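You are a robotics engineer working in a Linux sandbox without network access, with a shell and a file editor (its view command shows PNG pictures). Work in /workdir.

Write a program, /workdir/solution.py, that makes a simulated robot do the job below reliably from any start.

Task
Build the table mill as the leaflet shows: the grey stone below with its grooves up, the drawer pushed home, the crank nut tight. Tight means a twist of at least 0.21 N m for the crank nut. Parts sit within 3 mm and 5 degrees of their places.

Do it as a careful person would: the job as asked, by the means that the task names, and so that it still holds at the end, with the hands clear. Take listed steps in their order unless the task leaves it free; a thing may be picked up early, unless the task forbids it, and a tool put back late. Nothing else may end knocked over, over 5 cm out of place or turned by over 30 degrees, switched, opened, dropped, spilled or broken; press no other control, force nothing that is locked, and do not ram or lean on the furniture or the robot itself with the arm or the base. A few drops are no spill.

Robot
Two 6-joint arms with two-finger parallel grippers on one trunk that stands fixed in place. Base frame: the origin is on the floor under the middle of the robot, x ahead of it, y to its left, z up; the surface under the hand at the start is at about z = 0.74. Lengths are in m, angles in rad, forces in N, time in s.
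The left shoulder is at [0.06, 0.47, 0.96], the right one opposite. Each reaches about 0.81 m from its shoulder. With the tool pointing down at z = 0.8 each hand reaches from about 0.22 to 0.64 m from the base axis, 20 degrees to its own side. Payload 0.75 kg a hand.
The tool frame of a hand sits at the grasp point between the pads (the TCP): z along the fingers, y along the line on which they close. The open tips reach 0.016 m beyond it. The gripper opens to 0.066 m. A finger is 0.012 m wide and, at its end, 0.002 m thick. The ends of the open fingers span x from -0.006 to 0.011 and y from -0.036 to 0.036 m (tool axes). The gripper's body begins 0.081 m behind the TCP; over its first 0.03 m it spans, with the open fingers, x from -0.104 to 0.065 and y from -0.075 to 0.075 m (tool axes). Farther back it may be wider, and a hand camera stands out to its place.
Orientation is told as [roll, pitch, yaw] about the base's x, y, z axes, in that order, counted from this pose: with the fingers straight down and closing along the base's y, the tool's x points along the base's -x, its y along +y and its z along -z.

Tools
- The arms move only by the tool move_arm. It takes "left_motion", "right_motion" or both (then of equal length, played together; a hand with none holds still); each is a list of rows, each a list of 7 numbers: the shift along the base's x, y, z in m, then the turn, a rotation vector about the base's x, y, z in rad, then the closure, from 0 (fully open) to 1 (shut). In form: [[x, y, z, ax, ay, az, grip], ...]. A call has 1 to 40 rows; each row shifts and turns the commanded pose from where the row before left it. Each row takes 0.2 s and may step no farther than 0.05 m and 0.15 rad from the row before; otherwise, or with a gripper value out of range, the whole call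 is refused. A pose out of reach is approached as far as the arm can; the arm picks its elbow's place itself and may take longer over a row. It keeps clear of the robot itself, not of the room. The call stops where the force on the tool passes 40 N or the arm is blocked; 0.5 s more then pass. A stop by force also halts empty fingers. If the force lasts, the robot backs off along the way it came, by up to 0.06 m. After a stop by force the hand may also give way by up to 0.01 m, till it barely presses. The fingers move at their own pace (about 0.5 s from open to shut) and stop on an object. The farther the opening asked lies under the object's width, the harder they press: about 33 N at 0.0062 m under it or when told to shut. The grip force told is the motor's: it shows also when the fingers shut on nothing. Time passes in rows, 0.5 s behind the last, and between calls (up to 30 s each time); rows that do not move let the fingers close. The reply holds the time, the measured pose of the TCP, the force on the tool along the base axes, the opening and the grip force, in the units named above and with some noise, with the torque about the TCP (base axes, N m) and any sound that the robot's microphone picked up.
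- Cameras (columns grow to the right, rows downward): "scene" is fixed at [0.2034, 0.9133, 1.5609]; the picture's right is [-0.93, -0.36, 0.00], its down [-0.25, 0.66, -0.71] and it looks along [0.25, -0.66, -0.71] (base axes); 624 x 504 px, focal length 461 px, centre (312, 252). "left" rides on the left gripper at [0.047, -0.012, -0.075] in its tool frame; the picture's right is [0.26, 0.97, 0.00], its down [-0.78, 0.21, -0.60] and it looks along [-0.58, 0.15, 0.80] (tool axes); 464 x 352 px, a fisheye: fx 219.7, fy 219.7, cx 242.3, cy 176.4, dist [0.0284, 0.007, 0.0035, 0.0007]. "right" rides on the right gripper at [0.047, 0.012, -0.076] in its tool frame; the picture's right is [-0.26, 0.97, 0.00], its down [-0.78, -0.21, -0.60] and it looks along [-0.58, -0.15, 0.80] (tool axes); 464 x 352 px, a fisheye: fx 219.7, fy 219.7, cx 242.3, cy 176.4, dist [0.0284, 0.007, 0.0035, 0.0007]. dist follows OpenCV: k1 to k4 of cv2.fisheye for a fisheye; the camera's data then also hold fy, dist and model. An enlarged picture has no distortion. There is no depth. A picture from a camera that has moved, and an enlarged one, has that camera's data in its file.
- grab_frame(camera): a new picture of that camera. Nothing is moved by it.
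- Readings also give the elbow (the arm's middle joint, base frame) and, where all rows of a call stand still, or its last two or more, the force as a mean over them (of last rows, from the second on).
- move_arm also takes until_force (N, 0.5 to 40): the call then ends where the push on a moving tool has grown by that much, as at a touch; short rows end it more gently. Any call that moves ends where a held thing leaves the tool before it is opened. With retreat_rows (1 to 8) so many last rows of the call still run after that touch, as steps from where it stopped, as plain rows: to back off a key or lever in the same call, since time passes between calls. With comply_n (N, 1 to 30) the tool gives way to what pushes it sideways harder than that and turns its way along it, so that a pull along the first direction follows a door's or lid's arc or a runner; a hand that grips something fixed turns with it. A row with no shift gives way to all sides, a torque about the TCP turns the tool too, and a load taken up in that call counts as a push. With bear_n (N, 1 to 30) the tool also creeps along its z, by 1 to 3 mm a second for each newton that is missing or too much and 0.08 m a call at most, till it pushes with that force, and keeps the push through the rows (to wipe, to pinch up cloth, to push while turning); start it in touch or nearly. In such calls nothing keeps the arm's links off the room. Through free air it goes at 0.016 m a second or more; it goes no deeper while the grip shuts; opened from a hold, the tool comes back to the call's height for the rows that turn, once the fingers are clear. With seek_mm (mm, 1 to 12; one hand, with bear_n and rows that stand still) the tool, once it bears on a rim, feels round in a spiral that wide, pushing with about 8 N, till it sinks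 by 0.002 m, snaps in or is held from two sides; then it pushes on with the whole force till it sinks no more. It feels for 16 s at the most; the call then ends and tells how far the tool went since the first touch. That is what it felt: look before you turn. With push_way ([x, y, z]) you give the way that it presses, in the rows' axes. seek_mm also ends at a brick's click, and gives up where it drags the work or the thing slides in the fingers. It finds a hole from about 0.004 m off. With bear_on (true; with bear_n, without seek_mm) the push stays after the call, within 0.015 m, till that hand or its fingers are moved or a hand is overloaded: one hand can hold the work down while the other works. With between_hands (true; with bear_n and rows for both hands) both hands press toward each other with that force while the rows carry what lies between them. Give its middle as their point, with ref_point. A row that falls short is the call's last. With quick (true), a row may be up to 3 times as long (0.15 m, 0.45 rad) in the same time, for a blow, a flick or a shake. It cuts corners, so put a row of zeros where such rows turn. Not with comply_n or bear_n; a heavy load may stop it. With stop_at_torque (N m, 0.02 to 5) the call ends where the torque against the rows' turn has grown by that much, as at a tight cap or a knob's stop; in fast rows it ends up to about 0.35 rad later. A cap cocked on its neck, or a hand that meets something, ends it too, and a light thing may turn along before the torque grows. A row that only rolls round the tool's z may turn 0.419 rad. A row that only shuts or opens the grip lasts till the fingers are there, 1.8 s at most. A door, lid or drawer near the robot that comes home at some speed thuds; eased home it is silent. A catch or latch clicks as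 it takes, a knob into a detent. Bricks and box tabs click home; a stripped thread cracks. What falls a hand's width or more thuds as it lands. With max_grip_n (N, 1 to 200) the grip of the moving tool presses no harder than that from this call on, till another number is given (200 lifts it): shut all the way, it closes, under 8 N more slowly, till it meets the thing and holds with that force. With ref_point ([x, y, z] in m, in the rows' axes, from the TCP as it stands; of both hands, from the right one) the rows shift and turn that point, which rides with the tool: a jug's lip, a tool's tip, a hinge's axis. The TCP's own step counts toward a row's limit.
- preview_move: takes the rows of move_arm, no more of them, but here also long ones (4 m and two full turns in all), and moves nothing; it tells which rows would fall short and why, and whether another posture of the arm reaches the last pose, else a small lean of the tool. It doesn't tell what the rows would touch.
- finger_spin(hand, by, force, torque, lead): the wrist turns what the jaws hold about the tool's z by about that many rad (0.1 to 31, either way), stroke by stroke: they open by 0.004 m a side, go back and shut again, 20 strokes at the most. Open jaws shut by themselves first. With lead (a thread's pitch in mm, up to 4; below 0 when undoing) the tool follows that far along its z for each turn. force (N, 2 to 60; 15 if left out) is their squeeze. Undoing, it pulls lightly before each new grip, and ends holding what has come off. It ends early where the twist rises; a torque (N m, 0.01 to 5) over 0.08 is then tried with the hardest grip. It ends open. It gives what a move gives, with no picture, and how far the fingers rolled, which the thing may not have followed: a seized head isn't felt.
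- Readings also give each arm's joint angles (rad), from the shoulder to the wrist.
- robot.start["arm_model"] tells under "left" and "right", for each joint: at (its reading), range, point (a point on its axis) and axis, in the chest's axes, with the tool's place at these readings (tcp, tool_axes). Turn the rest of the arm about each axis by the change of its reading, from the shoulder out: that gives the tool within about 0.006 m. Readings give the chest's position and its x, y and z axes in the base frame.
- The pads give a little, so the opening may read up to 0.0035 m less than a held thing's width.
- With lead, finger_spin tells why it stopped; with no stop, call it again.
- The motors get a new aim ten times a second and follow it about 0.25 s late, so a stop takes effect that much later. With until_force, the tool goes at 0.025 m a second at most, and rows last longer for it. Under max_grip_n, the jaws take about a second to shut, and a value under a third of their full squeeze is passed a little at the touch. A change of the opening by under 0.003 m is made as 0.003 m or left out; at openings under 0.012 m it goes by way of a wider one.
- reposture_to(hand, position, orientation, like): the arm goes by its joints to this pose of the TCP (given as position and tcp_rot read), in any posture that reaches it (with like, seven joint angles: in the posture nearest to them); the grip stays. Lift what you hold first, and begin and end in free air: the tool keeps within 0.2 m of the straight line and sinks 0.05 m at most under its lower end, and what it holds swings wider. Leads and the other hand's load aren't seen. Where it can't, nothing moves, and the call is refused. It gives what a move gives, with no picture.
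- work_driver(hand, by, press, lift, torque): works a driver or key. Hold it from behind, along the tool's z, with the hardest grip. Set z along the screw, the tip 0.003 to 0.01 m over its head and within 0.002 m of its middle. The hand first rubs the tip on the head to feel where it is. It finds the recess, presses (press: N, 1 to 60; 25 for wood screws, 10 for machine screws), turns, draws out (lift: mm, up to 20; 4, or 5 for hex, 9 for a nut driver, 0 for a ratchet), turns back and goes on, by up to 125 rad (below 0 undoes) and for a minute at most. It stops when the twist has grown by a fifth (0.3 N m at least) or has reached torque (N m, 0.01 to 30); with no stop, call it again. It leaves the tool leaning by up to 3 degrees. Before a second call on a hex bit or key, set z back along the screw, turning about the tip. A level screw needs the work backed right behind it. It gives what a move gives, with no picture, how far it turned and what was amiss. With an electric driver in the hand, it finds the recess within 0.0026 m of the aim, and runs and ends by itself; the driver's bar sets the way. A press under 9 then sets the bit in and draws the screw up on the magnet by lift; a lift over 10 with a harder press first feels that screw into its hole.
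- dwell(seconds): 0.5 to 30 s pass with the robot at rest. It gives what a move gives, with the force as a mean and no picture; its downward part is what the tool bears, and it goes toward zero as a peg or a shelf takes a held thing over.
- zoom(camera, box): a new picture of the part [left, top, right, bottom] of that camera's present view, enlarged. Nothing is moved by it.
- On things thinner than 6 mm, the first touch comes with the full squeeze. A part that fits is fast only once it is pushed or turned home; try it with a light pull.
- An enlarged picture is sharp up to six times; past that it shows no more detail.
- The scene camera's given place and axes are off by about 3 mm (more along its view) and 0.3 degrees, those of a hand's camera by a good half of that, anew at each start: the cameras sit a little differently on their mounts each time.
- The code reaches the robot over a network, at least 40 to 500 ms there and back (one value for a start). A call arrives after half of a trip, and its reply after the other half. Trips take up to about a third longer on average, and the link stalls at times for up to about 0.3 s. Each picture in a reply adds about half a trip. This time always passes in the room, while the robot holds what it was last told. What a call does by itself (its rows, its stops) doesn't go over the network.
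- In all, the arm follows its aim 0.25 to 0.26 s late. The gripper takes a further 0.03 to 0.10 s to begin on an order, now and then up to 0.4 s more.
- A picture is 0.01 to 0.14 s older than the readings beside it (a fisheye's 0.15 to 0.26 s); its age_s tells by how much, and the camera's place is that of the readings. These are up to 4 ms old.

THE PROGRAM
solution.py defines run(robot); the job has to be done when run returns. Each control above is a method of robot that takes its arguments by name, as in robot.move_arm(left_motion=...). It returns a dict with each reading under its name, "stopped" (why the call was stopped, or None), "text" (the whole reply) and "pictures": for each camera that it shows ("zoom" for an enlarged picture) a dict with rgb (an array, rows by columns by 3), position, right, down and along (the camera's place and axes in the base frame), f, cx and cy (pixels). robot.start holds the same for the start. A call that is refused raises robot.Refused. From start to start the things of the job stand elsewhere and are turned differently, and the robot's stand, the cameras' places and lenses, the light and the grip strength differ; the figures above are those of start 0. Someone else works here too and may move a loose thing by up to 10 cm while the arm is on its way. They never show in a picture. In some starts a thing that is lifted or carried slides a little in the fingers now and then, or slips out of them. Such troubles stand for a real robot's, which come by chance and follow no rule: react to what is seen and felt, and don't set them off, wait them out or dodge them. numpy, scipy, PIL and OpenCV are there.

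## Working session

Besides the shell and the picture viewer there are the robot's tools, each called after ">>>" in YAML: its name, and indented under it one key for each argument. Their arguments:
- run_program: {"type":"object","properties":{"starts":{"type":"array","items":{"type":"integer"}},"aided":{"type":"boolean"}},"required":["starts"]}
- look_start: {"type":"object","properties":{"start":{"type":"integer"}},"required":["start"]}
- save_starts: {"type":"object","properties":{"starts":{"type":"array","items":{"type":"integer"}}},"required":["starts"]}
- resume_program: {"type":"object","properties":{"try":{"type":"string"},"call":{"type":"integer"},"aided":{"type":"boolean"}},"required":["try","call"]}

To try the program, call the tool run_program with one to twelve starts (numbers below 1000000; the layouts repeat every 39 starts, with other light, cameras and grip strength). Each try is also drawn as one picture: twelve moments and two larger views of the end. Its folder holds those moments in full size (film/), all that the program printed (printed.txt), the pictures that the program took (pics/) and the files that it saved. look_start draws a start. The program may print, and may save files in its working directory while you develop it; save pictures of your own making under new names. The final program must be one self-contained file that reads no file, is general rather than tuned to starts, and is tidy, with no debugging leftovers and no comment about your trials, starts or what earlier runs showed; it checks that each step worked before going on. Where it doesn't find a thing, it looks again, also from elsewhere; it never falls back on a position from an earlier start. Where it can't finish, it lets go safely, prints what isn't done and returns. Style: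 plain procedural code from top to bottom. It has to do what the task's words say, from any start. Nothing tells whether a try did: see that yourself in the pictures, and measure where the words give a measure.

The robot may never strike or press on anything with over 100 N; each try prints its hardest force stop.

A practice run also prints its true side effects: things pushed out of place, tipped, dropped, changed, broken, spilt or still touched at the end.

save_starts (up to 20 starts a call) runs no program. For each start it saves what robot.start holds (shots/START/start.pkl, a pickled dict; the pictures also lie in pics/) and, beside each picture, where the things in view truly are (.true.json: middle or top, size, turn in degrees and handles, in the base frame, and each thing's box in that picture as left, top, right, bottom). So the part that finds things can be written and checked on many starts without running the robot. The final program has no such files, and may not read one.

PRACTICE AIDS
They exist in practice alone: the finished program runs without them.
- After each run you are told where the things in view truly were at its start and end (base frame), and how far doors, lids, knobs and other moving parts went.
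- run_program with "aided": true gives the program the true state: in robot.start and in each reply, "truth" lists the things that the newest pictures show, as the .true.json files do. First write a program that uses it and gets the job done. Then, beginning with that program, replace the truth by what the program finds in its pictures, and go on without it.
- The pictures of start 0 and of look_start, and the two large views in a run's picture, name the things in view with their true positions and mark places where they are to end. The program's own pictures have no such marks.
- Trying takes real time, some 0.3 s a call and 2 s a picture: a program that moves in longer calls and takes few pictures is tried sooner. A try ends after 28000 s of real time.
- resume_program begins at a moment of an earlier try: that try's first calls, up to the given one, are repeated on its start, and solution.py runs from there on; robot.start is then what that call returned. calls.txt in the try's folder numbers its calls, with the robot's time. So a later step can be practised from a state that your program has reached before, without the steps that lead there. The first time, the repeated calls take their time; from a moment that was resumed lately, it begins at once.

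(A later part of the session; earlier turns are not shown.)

```bash
cd /workdir && cat src/40_arm.py src/50_look.py
```

```text
# ---------------------------------------------------------------- the arms

UPPER_ARM, FOREARM, HAND_LENGTH, ELBOW_BEND = 0.3058, 0.3000, 0.1997, 0.1960
LEAST_BEND = 0.27
FULL_OPENING = 0.066
TOOL_DOWN = np.diag([-1.0, 1.0, -1.0])
OTHER = dict(left='right', right='left')
JOINT_ENDS = np.array([[-3.0, -1.78, 0.45, -3.0, 0.03, -3.0], [3.0, 1.21, 3.05, 3.0, 2.18, 3.0]])
FRICTION = np.array([3.8, 11.0, 5.0, 2.5, 1.8, 3.0]) * 1e-3    # how far a joint trails its aim, rad
DROOP = np.array([[0, 48, 0, 0, 0, 0], [0, 20, 38, 54, 54, 0]]) * 1e-3    # per lever of elbow and of hand, rad / m
SPRING = 450                                                   # of the tool, up and down, N / m
PACE = 0.005                                                   # a row's step near things, m

# What separates the true tool from its reading: six joint offsets, a shift of the arm, a shift of the tool, and a
# remainder (shift, turn) that holds only near the present posture.
ERROR_SPREAD = np.r_[0.010, 0.015, 0.015, [0.04] * 3, [0.008] * 3, [0.002] * 3, [0.0009] * 3, [0.003] * 3]

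ARM = {}       # hand -> what is known of that arm
PLACE = {}     # name of a thing -> its pose
RIG = {}       # the robot, the scene camera, and how far the job has got


class Setback(Exception):
    """A step did not go as meant, and has to be planned anew."""


class Slip(Setback):
    """The fingers lost what they gripped."""


def pointing(az, tilt, roll):
    """The tool's axes with its fingers tilted from straight down toward that heading, and rolled; in degrees."""
    return rot_z(az * DEG) @ rot_y(-tilt * DEG) @ TOOL_DOWN @ rot_z(roll * DEG)


def chain(hand, q):
    """The tool's pose, and the joints' places and axes, at joint angles q."""
    shoulder = ARM[hand]['shoulder']
    waist = rot_z(q[0])
    elbow = shoulder + waist @ rot_y(q[1] + ELBOW_BEND)[:, 2] * UPPER_ARM
    forearm = waist @ rot_y(q[1] + q[2])
    wrist = elbow + forearm[:, 2] * FOREARM
    rolled = forearm @ rot_z(q[3])
    R = rolled @ rot_y(q[4]) @ rot_z(q[5])
    return (pose(wrist + R[:, 2] * HAND_LENGTH, R), np.array([shoulder, shoulder, elbow, wrist, wrist, wrist]),
            np.array([UP, waist[:, 1], waist[:, 1], forearm[:, 2], rolled[:, 1], R[:, 2]]))


def solve(hand, p, R, least_bend=0.0):
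    """Joint angles for (arrays of) tool positions and orientations; out of reach, the arm is stretched that far."""
    w = p - R[..., 2] * HAND_LENGTH - ARM[hand]['shoulder']
    waist = np.arctan2(w[..., 1], w[..., 0])
    cosine = ((w * w).sum(-1) - UPPER_ARM ** 2 - FOREARM ** 2) / (2 * UPPER_ARM * FOREARM)
    elbow = np.arccos(np.clip(cosine, -1, np.cos(least_bend)))
    upper = (np.arctan2(np.hypot(w[..., 0], w[..., 1]), w[..., 2])
             - np.arctan2(FOREARM * np.sin(elbow), UPPER_ARM + FOREARM * np.cos(elbow)))
    c, s = np.cos(waist)[..., None], np.sin(waist)[..., None]
    out, y = c * R[..., 0, :] + s * R[..., 1, :], c * R[..., 1, :] - s * R[..., 0, :]
    c, s = np.cos(upper + elbow)[..., None], np.sin(upper + elbow)[..., None]
    x, z = c * out - s * R[..., 2, :], s * out + c * R[..., 2, :]
    return np.stack([waist, upper - ELBOW_BEND, elbow + ELBOW_BEND, np.arctan2(y[..., 2], x[..., 2]),
                     np.arccos(np.clip(z[..., 2], -1, 1)), np.arctan2(z[..., 1], -z[..., 0])], -1)


def jacobian(hand, q, point):
    _, places, axes = chain(hand, q)
    return np.c_[np.cross(axes, point - places), axes].T


def droop(hand, q):
    """How far the joints give way under the arm's own weight."""
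    T, places, axes = chain(hand, q)
    weights = np.array([places[2], apply(T, -HAND_LENGTH / 2 * UP)])
    return (DROOP * np.cross(axes, weights[:, None] - places)[..., 2]).sum(0)


def tool_pose(hand, q=None):
    """Where the tool truly is when the joints read q."""
    error = ARM[hand]['error']
    T = chain(hand, (ARM[hand]['q'] if q is None else q) + error[:6])[0]
    return pose(T[:3, 3] + error[6:9] + T[:3, :3] @ error[9:12] + error[12:15], rot(error[15:]) @ T[:3, :3])


def joints_for(hand, T):
    """What the joints read when the tool is truly at T (one pose or an array of them)."""
    error = ARM[hand]['error']
    R = rot(-error[15:]) @ T[..., :3, :3]
    return solve(hand, T[..., :3, 3] - error[6:9] - R @ error[9:12] - error[12:15], R) - error[:6]


def hand_bodies(T, width, camera=True):
    fingers = [(m, T @ pose([0, side * width / 2, 0])) for side in (1, -1) for m in FINGER[side]]
    return fingers + [(PALM, T)] + [(CAMERA_MOUNT, T)] * camera


def link_bodies(hand, q):
    q = q + ARM[hand]['error'][:6]
    shoulder, elbow = chain(hand, q)[1][1:3] + ARM[hand]['error'][6:9]
    return [(UPPER_LINK, pose(shoulder, rot_z(q[0]) @ rot_y(q[1]))),
            (FORE_LINK, pose(elbow, rot_z(q[0]) @ rot_y(q[1] + q[2])))]


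def arm_bodies(hand, q=None):
    q = ARM[hand]['q'] if q is None else q
    return hand_bodies(tool_pose(hand, q), ARM[hand]['width']) + link_bodies(hand, q)


def carry_along(hand):
    if ARM[hand]['held']:
        PLACE[ARM[hand]['held']] = tool_pose(hand) @ ARM[hand]['in_hand']


def take_reading(hand, T):
    """Notes the tool's read pose. The error's remainder fades with the way that the arm has gone."""
    arm = ARM[hand]
    q = solve(hand, T[:3, 3], T[:3, :3])
    way = norm(q - arm['q'])
    keep = np.r_[np.ones(12), np.full(6, np.exp(-way / 0.7 - min(10 * way, 0.06)))]
    arm['error'] = arm['error'] * keep
    arm['doubt'] = arm['doubt'] * np.outer(keep, keep) + np.diag((1 - keep ** 2) * ERROR_SPREAD ** 2)
    arm['q'] = q
    carry_along(hand)


def read_pose(reply, hand):
    turn = Rotation.from_euler('xyz', reply[hand + '_tcp_rot']).as_matrix()
    return pose(reply[hand + '_position'], turn @ TOOL_DOWN)


def note(reply):
    for hand, arm in ARM.items():
        take_reading(hand, read_pose(reply, hand))
        arm['width'] = reply[hand + '_width']
        force = reply.get(hand + '_mean force', reply[hand + '_wrist_force'])
        arm['wrench'] = np.r_[force, reply[hand + '_ft_torque']]


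def connect(robot):
    RIG.update(robot=robot, scene=picture(robot.start['pictures']['scene']), mounted=[], tight=False, lost={},
               friction=[], whim=0.0)
    for hand in OTHER:
        T = read_pose(robot.start, hand)
        lens = picture(robot.start['pictures'][hand])
        ARM[hand] = dict(shoulder=np.add(robot.start['chest position'], robot.start['arm_model'][hand]['point'][1]),
                         error=np.zeros(18), doubt=np.diag(ERROR_SPREAD ** 2), slack=np.zeros(6), grip=0.0, held=None,
                         lens=lens, told_mount=inv(T) @ lens['T'], mount=inv(T) @ lens['T'])
        ARM[hand]['q'] = ARM[hand]['aim'] = solve(hand, T[:3, 3], T[:3, :3])
    note(robot.start)


# ---------------------------------------------------------------- moving

def stretch(hand, a, b):
    """About how far any point of the hand goes between two postures."""
    way = difference(chain(hand, a)[0], chain(hand, b)[0])
    return max(norm(way[:3]) + 0.12 * norm(way[3:]), 0.12 * np.abs(a - b).max())


def send(hand, aims, rest=0, **options):
    """Leads the motors' aim through these joint angles. Returns why the arm stopped early, if it did."""
    arm = ARM[hand]
    before = chain(hand, arm['aim'])[0]
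    rows = []
    for aim in aims:
        T = chain(hand, aim)[0]
        aim = np.clip(solve(hand, T[:3, 3], T[:3, :3], LEAST_BEND) if aim[2] < 0.5 else aim, *JOINT_ENDS)
        T = chain(hand, aim)[0]
        step = difference(T, before)
        count = int(max(norm(step[:3]) / 0.049, norm(step[3:]) / 0.148)) + 1
        rows += [[*(step / count).tolist(), arm['grip']]] * count
        before, arm['aim'] = T, aim
    rows += [[0, 0, 0, 0, 0, 0, arm['grip']]] * rest
    for first in range(0, len(rows), 40):
        reply = RIG['robot'].move_arm(**{hand + '_motion': rows[first:first + 40]}, **options)
        note(reply)
        if reply['stopped'] or 'out of reach' in reply['text']:
            arm.update(aim=arm['q'], slack=np.zeros(6))
            return reply['stopped'] or 'is at the end of its reach'
    return None


def halt_if(hand, stopped):
    if stopped:
        raise (Slip if 'left the tool' in stopped else Setback)(f'the {hand} arm {stopped.split(";")[0]}')


def follow(hand, path, rest=0, **options):
    """Takes the joints through the path, allowing for their friction and droop."""
    arm = ARM[hand]
    at, aim, aims = arm['q'], arm['aim'], []
    for q in path:
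        step = q - at
        slack = np.clip(arm['slack'] + step * FRICTION / 0.0005, -FRICTION, FRICTION)
        aim = aim + step + slack - arm['slack'] + droop(hand, q) - droop(hand, at)
        aims.append(aim)
        at, arm['slack'] = q, slack
    halt_if(hand, send(hand, aims, rest, **options))


def set_opening(hand, width, **options):
    ARM[hand]['grip'] = float(np.clip(1 - width / FULL_OPENING, 0, 1))
    send(hand, [], 1, **options)


def relax(hand, joints=1):
    """Takes the motors' aim to where the tool, as it stands, presses no more. joints: which of them yield."""
    arm = ARM[hand]
    send(hand, [arm['aim'] + joints * (arm['q'] + arm['sag'] - arm['aim'])], 1)
    arm['slack'] = arm['slack'] * (1 - joints)


def within_reach(hand, T, point):
    """The pose T, tipped about this point of the tool if that is needed to keep the elbow bent."""
    centre, wrist = apply(T, [point, -HAND_LENGTH * UP])
    lever = np.cross(wrist - centre, unit(ARM[hand]['shoulder'] - wrist))
    for angle in np.arange(0, 0.25, 0.004):
        tipped = twist(np.r_[0, 0, 0, angle * unit(lever)], centre) @ T
        if joints_for(hand, tipped)[2] > 0.56:
            break
    return tipped


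def miss(hand, T, point=(0, 0, 0)):
    """Shift of a point of the tool, and turn, that are left to reach T."""
    return difference(T @ pose(point), tool_pose(hand) @ pose(point))


def nudge(hand, T, point=(0, 0, 0), askew=0.022):
    """One short move that takes a point of the tool to where it is at T. The arm makes small turns inexactly, so
    unless the tool is more askew than that, the aim is only shifted, by what does best against the friction."""
    arm, left = ARM[hand], miss(hand, T, point)
    q, aim, slack = arm['q'], arm['aim'], arm['slack']
    if norm(left[3:]) > askew:
        follow(hand, np.linspace(q, joints_for(hand, T), int(norm(left[:3]) / PACE) + 2)[1:], 1)
        return
    aimed = chain(hand, aim)[0]
    effect = jacobian(hand, q, apply(chain(hand, q)[0], point))
    cause = np.linalg.inv(jacobian(hand, aim, aimed[:3, 3]))[:, :3]
    rng = np.random.default_rng(0)
    bands = FRICTION * rng.uniform(0.8, 1.3, (24, 6))
    slacks = bands * np.clip(1.1 * slack / FRICTION + 0.2 * rng.normal(size=(24, 6)), -1, 1)
    shift = left[:3]
    for spread in (6, 3, 1.5, 0.7, 0.3):
        shifts = shift + spread * MM * np.r_[np.zeros((1, 3)), rng.normal(size=(200, 3))]
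        leads = slacks + (shifts @ cause.T)[:, None]
        misses = ((leads - np.clip(leads, -bands, bands)) @ effect.T - left) * [1, 1, 0.5, 0.02, 0.02, 0.02]
        shift = shifts[(misses ** 2).sum((1, 2)).argmin()]
    shares = np.linspace(0, 1, int(norm(left[:3]) / PACE) + 2)[1:, None]
    halt_if(hand, send(hand, [solve(hand, p, aimed[:3, :3]) for p in aimed[:3, 3] + shares * shift], 1))
    moved, asked = arm['q'] - q, arm['aim'] - aim
    arm['slack'] = np.where((moved * asked > 0) & (np.abs(moved) > 0.005), np.sign(moved) * FRICTION,
                            np.clip(slack + asked - moved, -FRICTION, FRICTION))


def settle(hand, T, within=1.0 * MM, point=(0, 0, 0), tries=6, askew=0.022):
    """Brings the tool to T, so that this point of it is right to within that much sideways."""
    for _ in range(tries):
        left = miss(hand, T, point)
        if norm(left[3:]) < askew and norm(left[:3] * [1, 1, 0.4]) < within:
            return
        nudge(hand, T, point, askew)


def slide(hand, T, stride=0.012, push=4.0, point=(0, 0, 0), askew=0.035):
    """Moves a point of the tool straight to where it is at T, stride by stride, unless something holds it back with
    about that force. Returns how much of the way is left."""
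    way = miss(hand, T, point)[:3]
    length, direction = norm(way), unit(way)
    done, behind = 0.0, 0.0
    for _ in range(int(length / stride) + 14):
        goal = min(done + stride, length)
        nudge(hand, shifted(T, (goal - length) * direction), point, askew)
        before, done = done, length - miss(hand, T, point)[:3] @ direction
        behind = behind + goal - done if done - before < 0.6 * (goal - before) else 0.0
        if done > length - 1.2 * MM or behind * SPRING > push:
            break
    return length - done


# ---------------------------------------------------------------- looking

FIXTURES = ('base', 'mat', 'rack', 'block')


def kind(name):
    return name.rstrip('1234')


def bodies_of(names):
    return [(MESH[kind(name)], PLACE[name]) for name in names]


def all_but(*names):
    return bodies_of(name for name in PLACE if name not in names)


def holder(name):
    return next((hand for hand, arm in ARM.items() if arm['held'] == name), None)


def loose():
    return [name for name in STEPS if name in PLACE and name not in RIG['mounted'] and not holder(name)]


def forget(name):
    RIG['lost'][name] = PLACE.pop(name)


def middle(name):
    return apply(PLACE[name], MESH[kind(name)]['centre'])


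def robot_in_view(camera):
    """The robot's bodies that can hide something from that camera."""
    found = [(PEDESTAL, pose(arm['shoulder'])) for arm in ARM.values()]
    for hand, arm in ARM.items():
        found += hand_bodies(tool_pose(hand), arm['width'], False) if hand == camera else arm_bodies(hand)
    return found


def lens_of(camera):
    """A stand-in for the picture that the camera would take now."""
    if camera == 'scene':
        return RIG['scene']
    return dict(ARM[camera]['lens'], T=tool_pose(camera) @ ARM[camera]['mount'])


def snap(camera, target=None, radius=0.0):
    """A new picture, enlarged round the target if one is given. None if the target is out of view."""
    if target is None:
        pic = picture(RIG['robot'].grab_frame(camera=camera)['pictures'][camera])
    else:
        lens = lens_of(camera)
        size = np.array(lens['valid'].shape[::-1])
        if not in_view(lens, target):
            return None
        u = project(lens, target)
        half = np.maximum(radius / norm(target - lens['T'][:3, 3]) * lens['f'] * size / size[1], size / 12)
        frame = np.r_[np.maximum(u - half, 0), np.minimum(u + half, size)]
        pic = picture(RIG['robot'].zoom(camera=camera, box=frame.tolist())['pictures']['zoom'])
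    if camera != 'scene':
        take_reading(camera, pic['T'] @ inv(ARM[camera]['told_mount']))
    pic.update(T=lens_of(camera)['T'], camera=camera, robot=robot_in_view(camera))
    return pic


def calibrate(pic, unsure=()):
    """Finds from the things at rest where a hand's camera truly was, and so the errors of its arm."""
    hand, arm = pic['camera'], ARM[pic['camera']]
    unsure = [name for name in PLACE if name in unsure or holder(name)]
    T = tool_pose(hand)
    at = T[:3, 3]
    J = np.c_[jacobian(hand, arm['q'] + arm['error'][:6], at - arm['error'][6:9]), np.eye(6, 3),
              np.r_[T[:3, :3], np.zeros((3, 3))], np.eye(6)]
    C = J @ arm['doubt'] @ J.T
    prior = np.linalg.cholesky(C)
    fit = align([pic], all_but(*unsure), bodies_of(unsure), at, prior, enough=0.42)
    if fit['score'] < 0.25 or fit['support'] < 20:
        return False
    gain, info = arm['doubt'] @ J.T, fit['info'] / 3
    arm['error'] = arm['error'] - gain @ np.linalg.solve(C, prior @ fit['z'])
    arm['doubt'] = arm['doubt'] - gain @ np.linalg.solve(np.eye(6) + info @ C, info) @ gain.T
    arm['doubt'] = (arm['doubt'] + arm['doubt'].T) / 2
    carry_along(hand)
    pic.update(T=lens_of(hand)['T'], robot=robot_in_view(hand))
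    return True


def calibrate_mount(hand, shots):
    """Finds from the fingertips how the camera sits on the hand. shots: pairs of picture and opening."""
    mount = ARM[hand]['mount']
    for width in sorted({round(w, 3) for _, w in shots}, reverse=True):
        pics = [dict(pic, T=mount, robot=[]) for pic, w in shots if round(w, 3) == width]
        tips = hand_bodies(np.eye(4), width)[0:4:2]
        fit = align(pics, tips, [], mount[:3, 3], spread_of(1.8 * MM, 0.003))
        if fit['score'] > 0.3:
            mount = inv(fit['motion']) @ mount
    ARM[hand]['mount'] = mount


def share_seen(camera, name):
    """How much of the thing nothing hides from that camera."""
    lens = lens_of(camera)
    points = apply(PLACE[name], dots(MESH[kind(name)], 6 * MM))
    covered = hidden(lens['T'][:3, 3], points, all_but(name) + robot_in_view(camera))
    return np.mean(~covered & in_view(lens, points))


def views(name, hand, cameras=()):
    """Pictures of a thing from the hand at work, if any, and, enlarged, from those other cameras that see it."""
    pics = []
    if hand:
        pics.append(snap(hand))
        calibrate(pics[0], [name])
    for camera in cameras:
        if share_seen(camera, name) > 0.15:
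            pic = snap(camera, middle(name), MESH[kind(name)]['radius'] + 0.045)
            if pic and (camera == 'scene' or calibrate(pic, [name])):
                pics.append(pic)
    return pics


def check_base():
    """Sees how far the base, with what is on it, has slid. Returns whether it was made out."""
    names = ['base'] + RIG['mounted']
    pic = snap('scene', apply(PLACE['base'], [-0.02, -0.03, 0.05]), 0.16)
    for widen in (1, 4, 12):
        fit = align([pic], bodies_of(names), all_but(*names), PLACE['base'][:3, 3],
                    widen * spread_of([3 * MM, 3 * MM, 0], [0, 0, 0.015]), enough=0.5)
        if fit['score'] > 0.45 and fit['count'] > 150:
            PLACE.update({name: fit['motion'] @ PLACE[name] for name in names})
            return True
    return False


def fitted(name, T, pics, prior, centre, enough):
    """The thing's best pose near T, and how well the pictures bear it out."""
    fit = align(pics, [(MESH[kind(name)], T)], all_but(name), centre, prior, enough)
    return fit['score'] * min(fit['count'] / 30, 1), fit['motion'] @ T


def facing(name, T, pics):
    """The pose T; for the drawer, which looks alike from both ends, turned round if its knob is seen so."""
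    def knob_seen(X):
        fit = refine(pics, [(MESH['knob'], X)], all_but('drawer') + [(MESH['drawer'], X)], X[:3, 3],
                     spread_of(0.3 * MM, 0), np.zeros(6), (1.2,))
        return fit['support'] - 0.25 * fit['count']

    turned, margin = T @ pose([13.6 * MM, 0, 0], HALF_TURN), 8 if holder(name) else 2
    return turned if name == 'drawer' and knob_seen(turned) > knob_seen(T) + margin else T


def measure(name, pics, prior, centre=None, enough=0.66, motions=()):
    """Fits a thing to the pictures, and notes its new pose if it agrees with them. Where it agrees poorly, the fit
    is tried again farther afield, also after each of the motions; but only a held thing may turn up far away."""
    centre = middle(name) if centre is None else centre
    score, T = fitted(name, PLACE[name], pics, prior, centre, enough)
    if score < 0.5:
        far = max((fitted(name, motion @ PLACE[name], pics, 4 * prior, centre, 1) for motion in (np.eye(4), *motions)),
                  key=lambda f: f[0])
        way = norm(apply(far[1], MESH[kind(name)]['centre']) - middle(name))
        if far[0] > max(score + 0.06, 0.45) and (holder(name) or way < 0.014):
            score, T = far
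    if score < 0.36:
        return False
    PLACE[name] = facing(name, T, pics) if len(pics) > 1 else T
    if holder(name):
        ARM[holder(name)]['in_hand'] = inv(tool_pose(holder(name))) @ PLACE[name]
    return True


def confirm(name, hand, cameras, prior):
    """Measures a thing that ought to be there; if those cameras don't make it out, with the others alone."""
    if not (measure(name, views(name, hand, cameras), prior)
            or measure(name, views(name, None, [OTHER[hand], 'scene']), prior)):
        if not holder(name) and name not in RIG['mounted']:
            forget(name)
        raise Setback(f'the {kind(name)} is not where it should be')
```

```bash
cd /workdir && cat src/55_find.py; wc -c src/*.py
```

```text
# ---------------------------------------------------------------- finding things

TILE = 0.135    # half the side of a square of the table that is searched in one picture


def grid(centre, span, spacing):
    steps = np.arange(-span, span + spacing / 2, spacing)
    x, y = np.meshgrid(centre[0] + steps, centre[1] + steps)
    return np.c_[x.ravel(), y.ravel(), np.full(x.size, MAT_TOP)]


def beyond_mat(points):
    """The level way from the mat to each point."""
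    m, T = MESH['mat'], PLACE['mat']
    local = apply(inv(T), points) - m['centre']
    return (local - np.clip(local, -m['half'], m['half'])) * [1, 1, 0] @ T[:3, :3].T


def rests(name):
    """The orientations in which a thing can lie on a level top, the upright one first."""
    m = MESH[kind(name)]
    planes = ConvexHull(m['V']).equations
    feet = m['mass_centre'] - planes[:, :3] * (planes @ np.r_[m['mass_centre'], 1])[:, None]
    steady = (feet @ planes[:, :3].T + planes[:, 3]).max(1) < 1e-6
    downs = [-UP]
    for down in planes[steady, :3]:
        if (twins(name)[:, :3, :3] @ down @ np.transpose(downs)).max() < np.cos(15 * DEG):
            downs.append(down)
    return [turn_between(unit(down + [1e-6, 0, 0]), -UP) for down in downs]


def laid(m, R, spots):
    """Poses of a thing that lies over the spots: on the mat, on the table, or tipped over the mat's edge."""
    V = (m['V'] - m['mass_centre']) @ R.T
    height = -V[:, 2].min()
    out = beyond_mat(spots)
    foot = norm(out)[:, None] + unit(out) @ V[V[:, 2] < 3 * MM - height].T
    off = norm(out) > 0
    tipped = off & (foot.min(1) < 0)
    angle = tipped * np.arcsin((MAT_TOP - TABLE_TOP) / np.maximum(foot.max(1), 0.02))
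    tip = Rotation.from_rotvec(np.cross(UP, unit(out)) * angle[:, None]).as_matrix()
    T = np.tile(np.eye(4), (len(spots), 1, 1))
    T[:, :3, :3] = tip @ R
    T[:, :3, 3] = spots - out + (tip @ (out + height * UP - R @ m['mass_centre'])[..., None])[..., 0]
    T[off & ~tipped, 2, 3] -= MAT_TOP - TABLE_TOP
    return T


def mill_heights(spots, reach):
    """How high over the mat the mill is, at most, within that reach of each spot."""
    points = np.concatenate([apply(T, dots(m, 8 * MM)) for m, T in bodies_of(['base'] + RIG['mounted'])])
    near = cKDTree(points[:, :2]).query_ball_point(spots[:, :2], reach)
    return np.array([points[i, 2].max(initial=MAT_TOP) for i in near]) - MAT_TOP


def votes(pic, bodies, poses, spacing):
    """How well the picture's edges agree with the bodies (in their own frame) at each of some alike poses."""
    T = poses[len(poses) // 2]
    points, along = outline(dict(pic, robot=[], valid=np.ones((1, 1))), [(m, T @ X) for m, X in bodies], [], 1, 70)
    normals = linearise(pic, points, along, T[:3, 3])[1]
    points = poses[:, :3, :3] @ apply(inv(T), points).T + poses[:, :3, 3:]
    width = 0.6 * spacing * pic['f'] / norm(T[:3, 3] - pic['T'][:3, 3])
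    spread = 2 if width < 2.5 else 3 if width < 4 else 5
    return edge_votes(pic, project(pic, points.transpose(0, 2, 1)), normals, spread)


def guesses(name, pic, area, orientations):
    """The likeliest poses of a thing in a square of the table, given by its middle and half its side."""
    m = MESH[kind(name)]
    spacing = np.clip(m['radius'] / 8, 3 * MM, 7 * MM)
    spots = grid(*area, spacing)
    spots = spots[(norm(beyond_mat(spots)) < 0.12) & (norm(spots[:, :1] - 0.46) < 0.27)]
    found = []
    for R in orientations if len(spots) else []:
        fold = FOLD[kind(name)] if abs(R[2, 2]) > 0.99 else 1
        turns = 1 if fold == ROUND else int(2 * np.pi / fold * m['radius'] / (1.4 * spacing)) + 1
        heights = mill_heights(spots, max(0.4 * np.ptp(m['V'] @ R[:2].T, axis=0).min(), 6 * MM))
        for yaw in np.arange(turns) * 2 * np.pi / fold / turns:
            poses = shifted(laid(m, rot_z(yaw) @ R, spots), heights[:, None] * UP)
            score = votes(pic, [(m, np.eye(4))], poses, spacing)
            for _ in range(4):
                best = score.argmax()
                found.append((score[best], poses[best]))
                score[norm(spots - spots[best]) < 0.5 * m['radius']] = -1
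    return found


def lying_prior(name, T, shift=3 * MM):
    """How far a thing that lies near T may be from it."""
    m = MESH[kind(name)]
    V = apply(T, m['V'])
    uneven = norm(beyond_mat(V)).max() > 0.4 * m['radius'] or lean(T) > 0.2 and V[:, 2].min() > MAT_TOP + 5 * MM
    tilt, height = (0.12, 3 * MM) if uneven else (0.04, 1.5 * MM) if lean(T) > 0.2 else (0.01, 1 * MM)
    yaw = 0 if FOLD[kind(name)] == ROUND and lean(T) < 0.1 else shift / m['radius']
    return spread_of([shift, shift, height], [tilt, tilt, yaw])


def shows(pic, point):
    eye = pic['T'][:3, 3]
    sharp = norm(point - eye) < 0.0018 * pic['f']
    return in_view(pic, point) and sharp and not hidden(eye, point[None], pic['robot'])[0]


def judged(name, T, pics):
    """A guess drawn onto the edges of pictures from up to four places: its merit, its pose and the thing's name."""
    m, used = MESH[kind(name)], []
    centre = apply(T, m['centre'])
    for pic in sorted(pics, key=lambda p: norm(p['T'][:3, 3] - centre) / p['f']):
        if len(used) < 4 and all(norm((pic['T'] - p['T'])[:3, 3]) > 0.05 for p in used) and shows(pic, centre):
            used.append(pic)
    fit = refine(used, [(m, T)], all_but(name), centre, lying_prior(name, T), np.zeros(6), (4, 2.5, 1.5, 1), 200)
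    merit = fit['score'] * fit['count'] / (fit['count'] + 20) - 0.1 * (len(used) < 2)
    return merit, facing(name, fit['motion'] @ T, used), name


def finds(name, pics, orientations):
    """The best fits of a thing anywhere in the pictures' areas. Far from where it was lost they count for less."""
    found = [g for pic in pics for area in pic['areas'] for g in guesses(name, pic, area, orientations)]
    m, kept = MESH[kind(name)], []
    for _, T in sorted(found, key=lambda g: -g[0]):
        alike = sum(norm(apply(T, m['centre']) - apply(K, m['centre'])) < 0.6 * m['radius'] for K in kept)
        if len(kept) < 12 and alike < 3 and not clashes(name, T):
            kept.append(T)
    if name not in RIG['lost']:
        return [judged(name, T, pics) for T in kept]
    lost = RIG['lost'][name]
    return [(merit - 0.2 * np.clip(norm((T - lost)[:2, 3]) - 0.12, 0, 0.35), T, name)
            for merit, T, _ in (judged(name, guess, pics) for guess in kept + [lost])]


def clashes(name, T):
    """Whether the thing, at T, would stand where something else is known to be."""
    m = MESH[kind(name)]
    points = apply(T, dots(m, 5 * MM))
    for other, X in all_but(name, 'mat'):
        if norm(apply(X, other['centre']) - apply(T, m['centre'])) < other['radius'] + m['radius']:
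            local = apply(inv(X), points)
            inside = local[(np.abs(local - other['centre']) < other['half'] - 4 * MM).all(1)]
            if len(inside) and np.sum(tree(other).query(inside)[0] < 9 * MM) > 0.3 * len(points):
                return True
    return False


def accept(found, least=0.4):
    """Takes the best fits that don't get in each other's way."""
    for score, T, name in sorted(found, key=lambda f: -f[0]):
        if score > least and name not in PLACE and not clashes(name, T):
            PLACE[name] = T


def unexplained(pic):
    """The picture without the edges of the things whose places are known."""
    known = np.zeros_like(pic['valid'])
    known[nearest_pixels(pic, project(pic, outline(pic, all_but(), [], 1.5, 8000)[0]))] = 1
    return dict(pic, gain=pic['gain'] * (1 - cv2.dilate(known, np.ones((3, 3)))), maps={})


def missing():
    return [name for name in STEPS if name not in PLACE]


def find_in(pics, fallen=False):
    """Looks for the missing parts in the pictures; for fallen ones too, which have to fit clearly better than they
    do upright. Returns the doubtful finds too."""
    fresh = [unexplained(pic) for pic in pics if missing()]
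    found = [f for name in missing() for f in finds(name, fresh, rests(name)[:1])]
    accept(found)
    for name in missing() if fallen else []:
        upright = max((f[0] for f in found if f[2] == name and lean(f[1]) < 0.5), default=0)
        found += [f for f in finds(name, fresh, rests(name)[1:]) if f[0] > upright + 0.08]
    accept(found)
    return found


def locate(pic, bodies, centre, yaws):
    """The best level pose near centre for the bodies, of which the first is the base, and its score."""
    spots = grid(centre, 0.3, 8 * MM)
    fits = []
    for yaw in yaws:
        poses = shifted(np.tile(pose(R=rot_z(yaw)), (len(spots), 1, 1)), spots)
        score = votes(pic, bodies, poses, 10 * MM) + votes(pic, bodies[:1], poses, 10 * MM)
        for T in poses[np.argsort(-score)[:2]]:
            fit = refine([pic], [(m, T @ X) for m, X in bodies], [], T[:3, 3],
                         spread_of([0.01, 0.01, 0.002], [0.004, 0.004, 0.02]), np.zeros(6), (4, 2, 1))
            fits.append((fit['score'], fit['motion'] @ T))
    return max(fits, key=lambda f: f[0])


def levelled(T):
    return pose([*T[:2, 3], MAT_TOP], rot_z(heading(T[:3, 0])))


def find_kit():
    """Finds the base with its mat and stands, and sets the scene camera right by them."""
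    kit = dict(base=np.eye(4), mat=np.eye(4), rack=pose([-0.175, -0.395, 0]), block=pose([-0.175, 0.365, 0]))
    score, T = locate(snap('scene'), [(MESH[name], X) for name, X in kit.items()], [0.55, 0.05],
                      np.arange(-9, 10, 1.5) * DEG)
    if score < 0.25:
        raise Setback('the base is not to be seen')
    PLACE.update({name: levelled(T) @ X for name, X in kit.items()})
    RIG['scene']['T'] = levelled(T) @ inv(T) @ RIG['scene']['T']


def find_base():
    """Finds the base again, however far it has slid."""
    if not check_base():
        names = ['base'] + RIG['mounted']
        score, T = locate(snap('scene'), [(m, inv(PLACE['base']) @ X) for m, X in bodies_of(names)],
                          PLACE['base'][:3, 3], np.arange(-60, 61, 3) * DEG)
        if score > 0.4:
            motion = levelled(T) @ inv(PLACE['base'])
            PLACE.update({name: motion @ PLACE[name] for name in names})
            check_base()


def tile_centres():
    """The middles of squares that cover the mat and the table round it."""
    return [apply(PLACE['mat'], [x, y, 0]) for x in (-0.165, 0.105) for y in (-0.445, -0.175, 0.095, 0.365)]


def scene_tiles():
    pics = [(snap('scene', centre + 0.02 * UP, TILE + 0.075), centre) for centre in tile_centres()]
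    if RIG['mounted']:
        pics.append((snap('scene', PLACE['base'][:3, 3] + 0.11 * UP, TILE + 0.09), PLACE['base'][:3, 3]))
    return [dict(pic, areas=[(centre, TILE)]) for pic, centre in pics if pic]


def with_areas(pic):
    """A hand's picture, with the squares of the table of which it shows a part."""
    centres = np.concatenate([grid(centre, TILE / 2, TILE) for centre in tile_centres()])
    return dict(pic, areas=[(centre, TILE / 2) for centre in centres
                            if any(shows(pic, spot) for spot in grid(centre, TILE / 3, TILE / 3))])


def calibrate_scene(pics):
    fit = refine(pics, bodies_of(FIXTURES), all_but(*FIXTURES), PLACE['base'][:3, 3], spread_of(0.003, 0.005),
                 np.zeros(6), (3, 2, 1, 1))
    RIG['scene']['T'] = inv(fit['motion']) @ RIG['scene']['T']
    for pic in pics:
        pic['T'] = RIG['scene']['T']
  5678 src/10_geom.py
  8595 src/20_models.py
 10628 src/30_vision.py
 12653 src/40_arm.py
  7568 src/50_look.py
 11342 src/55_find.py
 23122 src/60_plan.py
 11991 src/70_act.py
 11343 src/75_finish.py
 10815 src/80_job.py
113735 total
```

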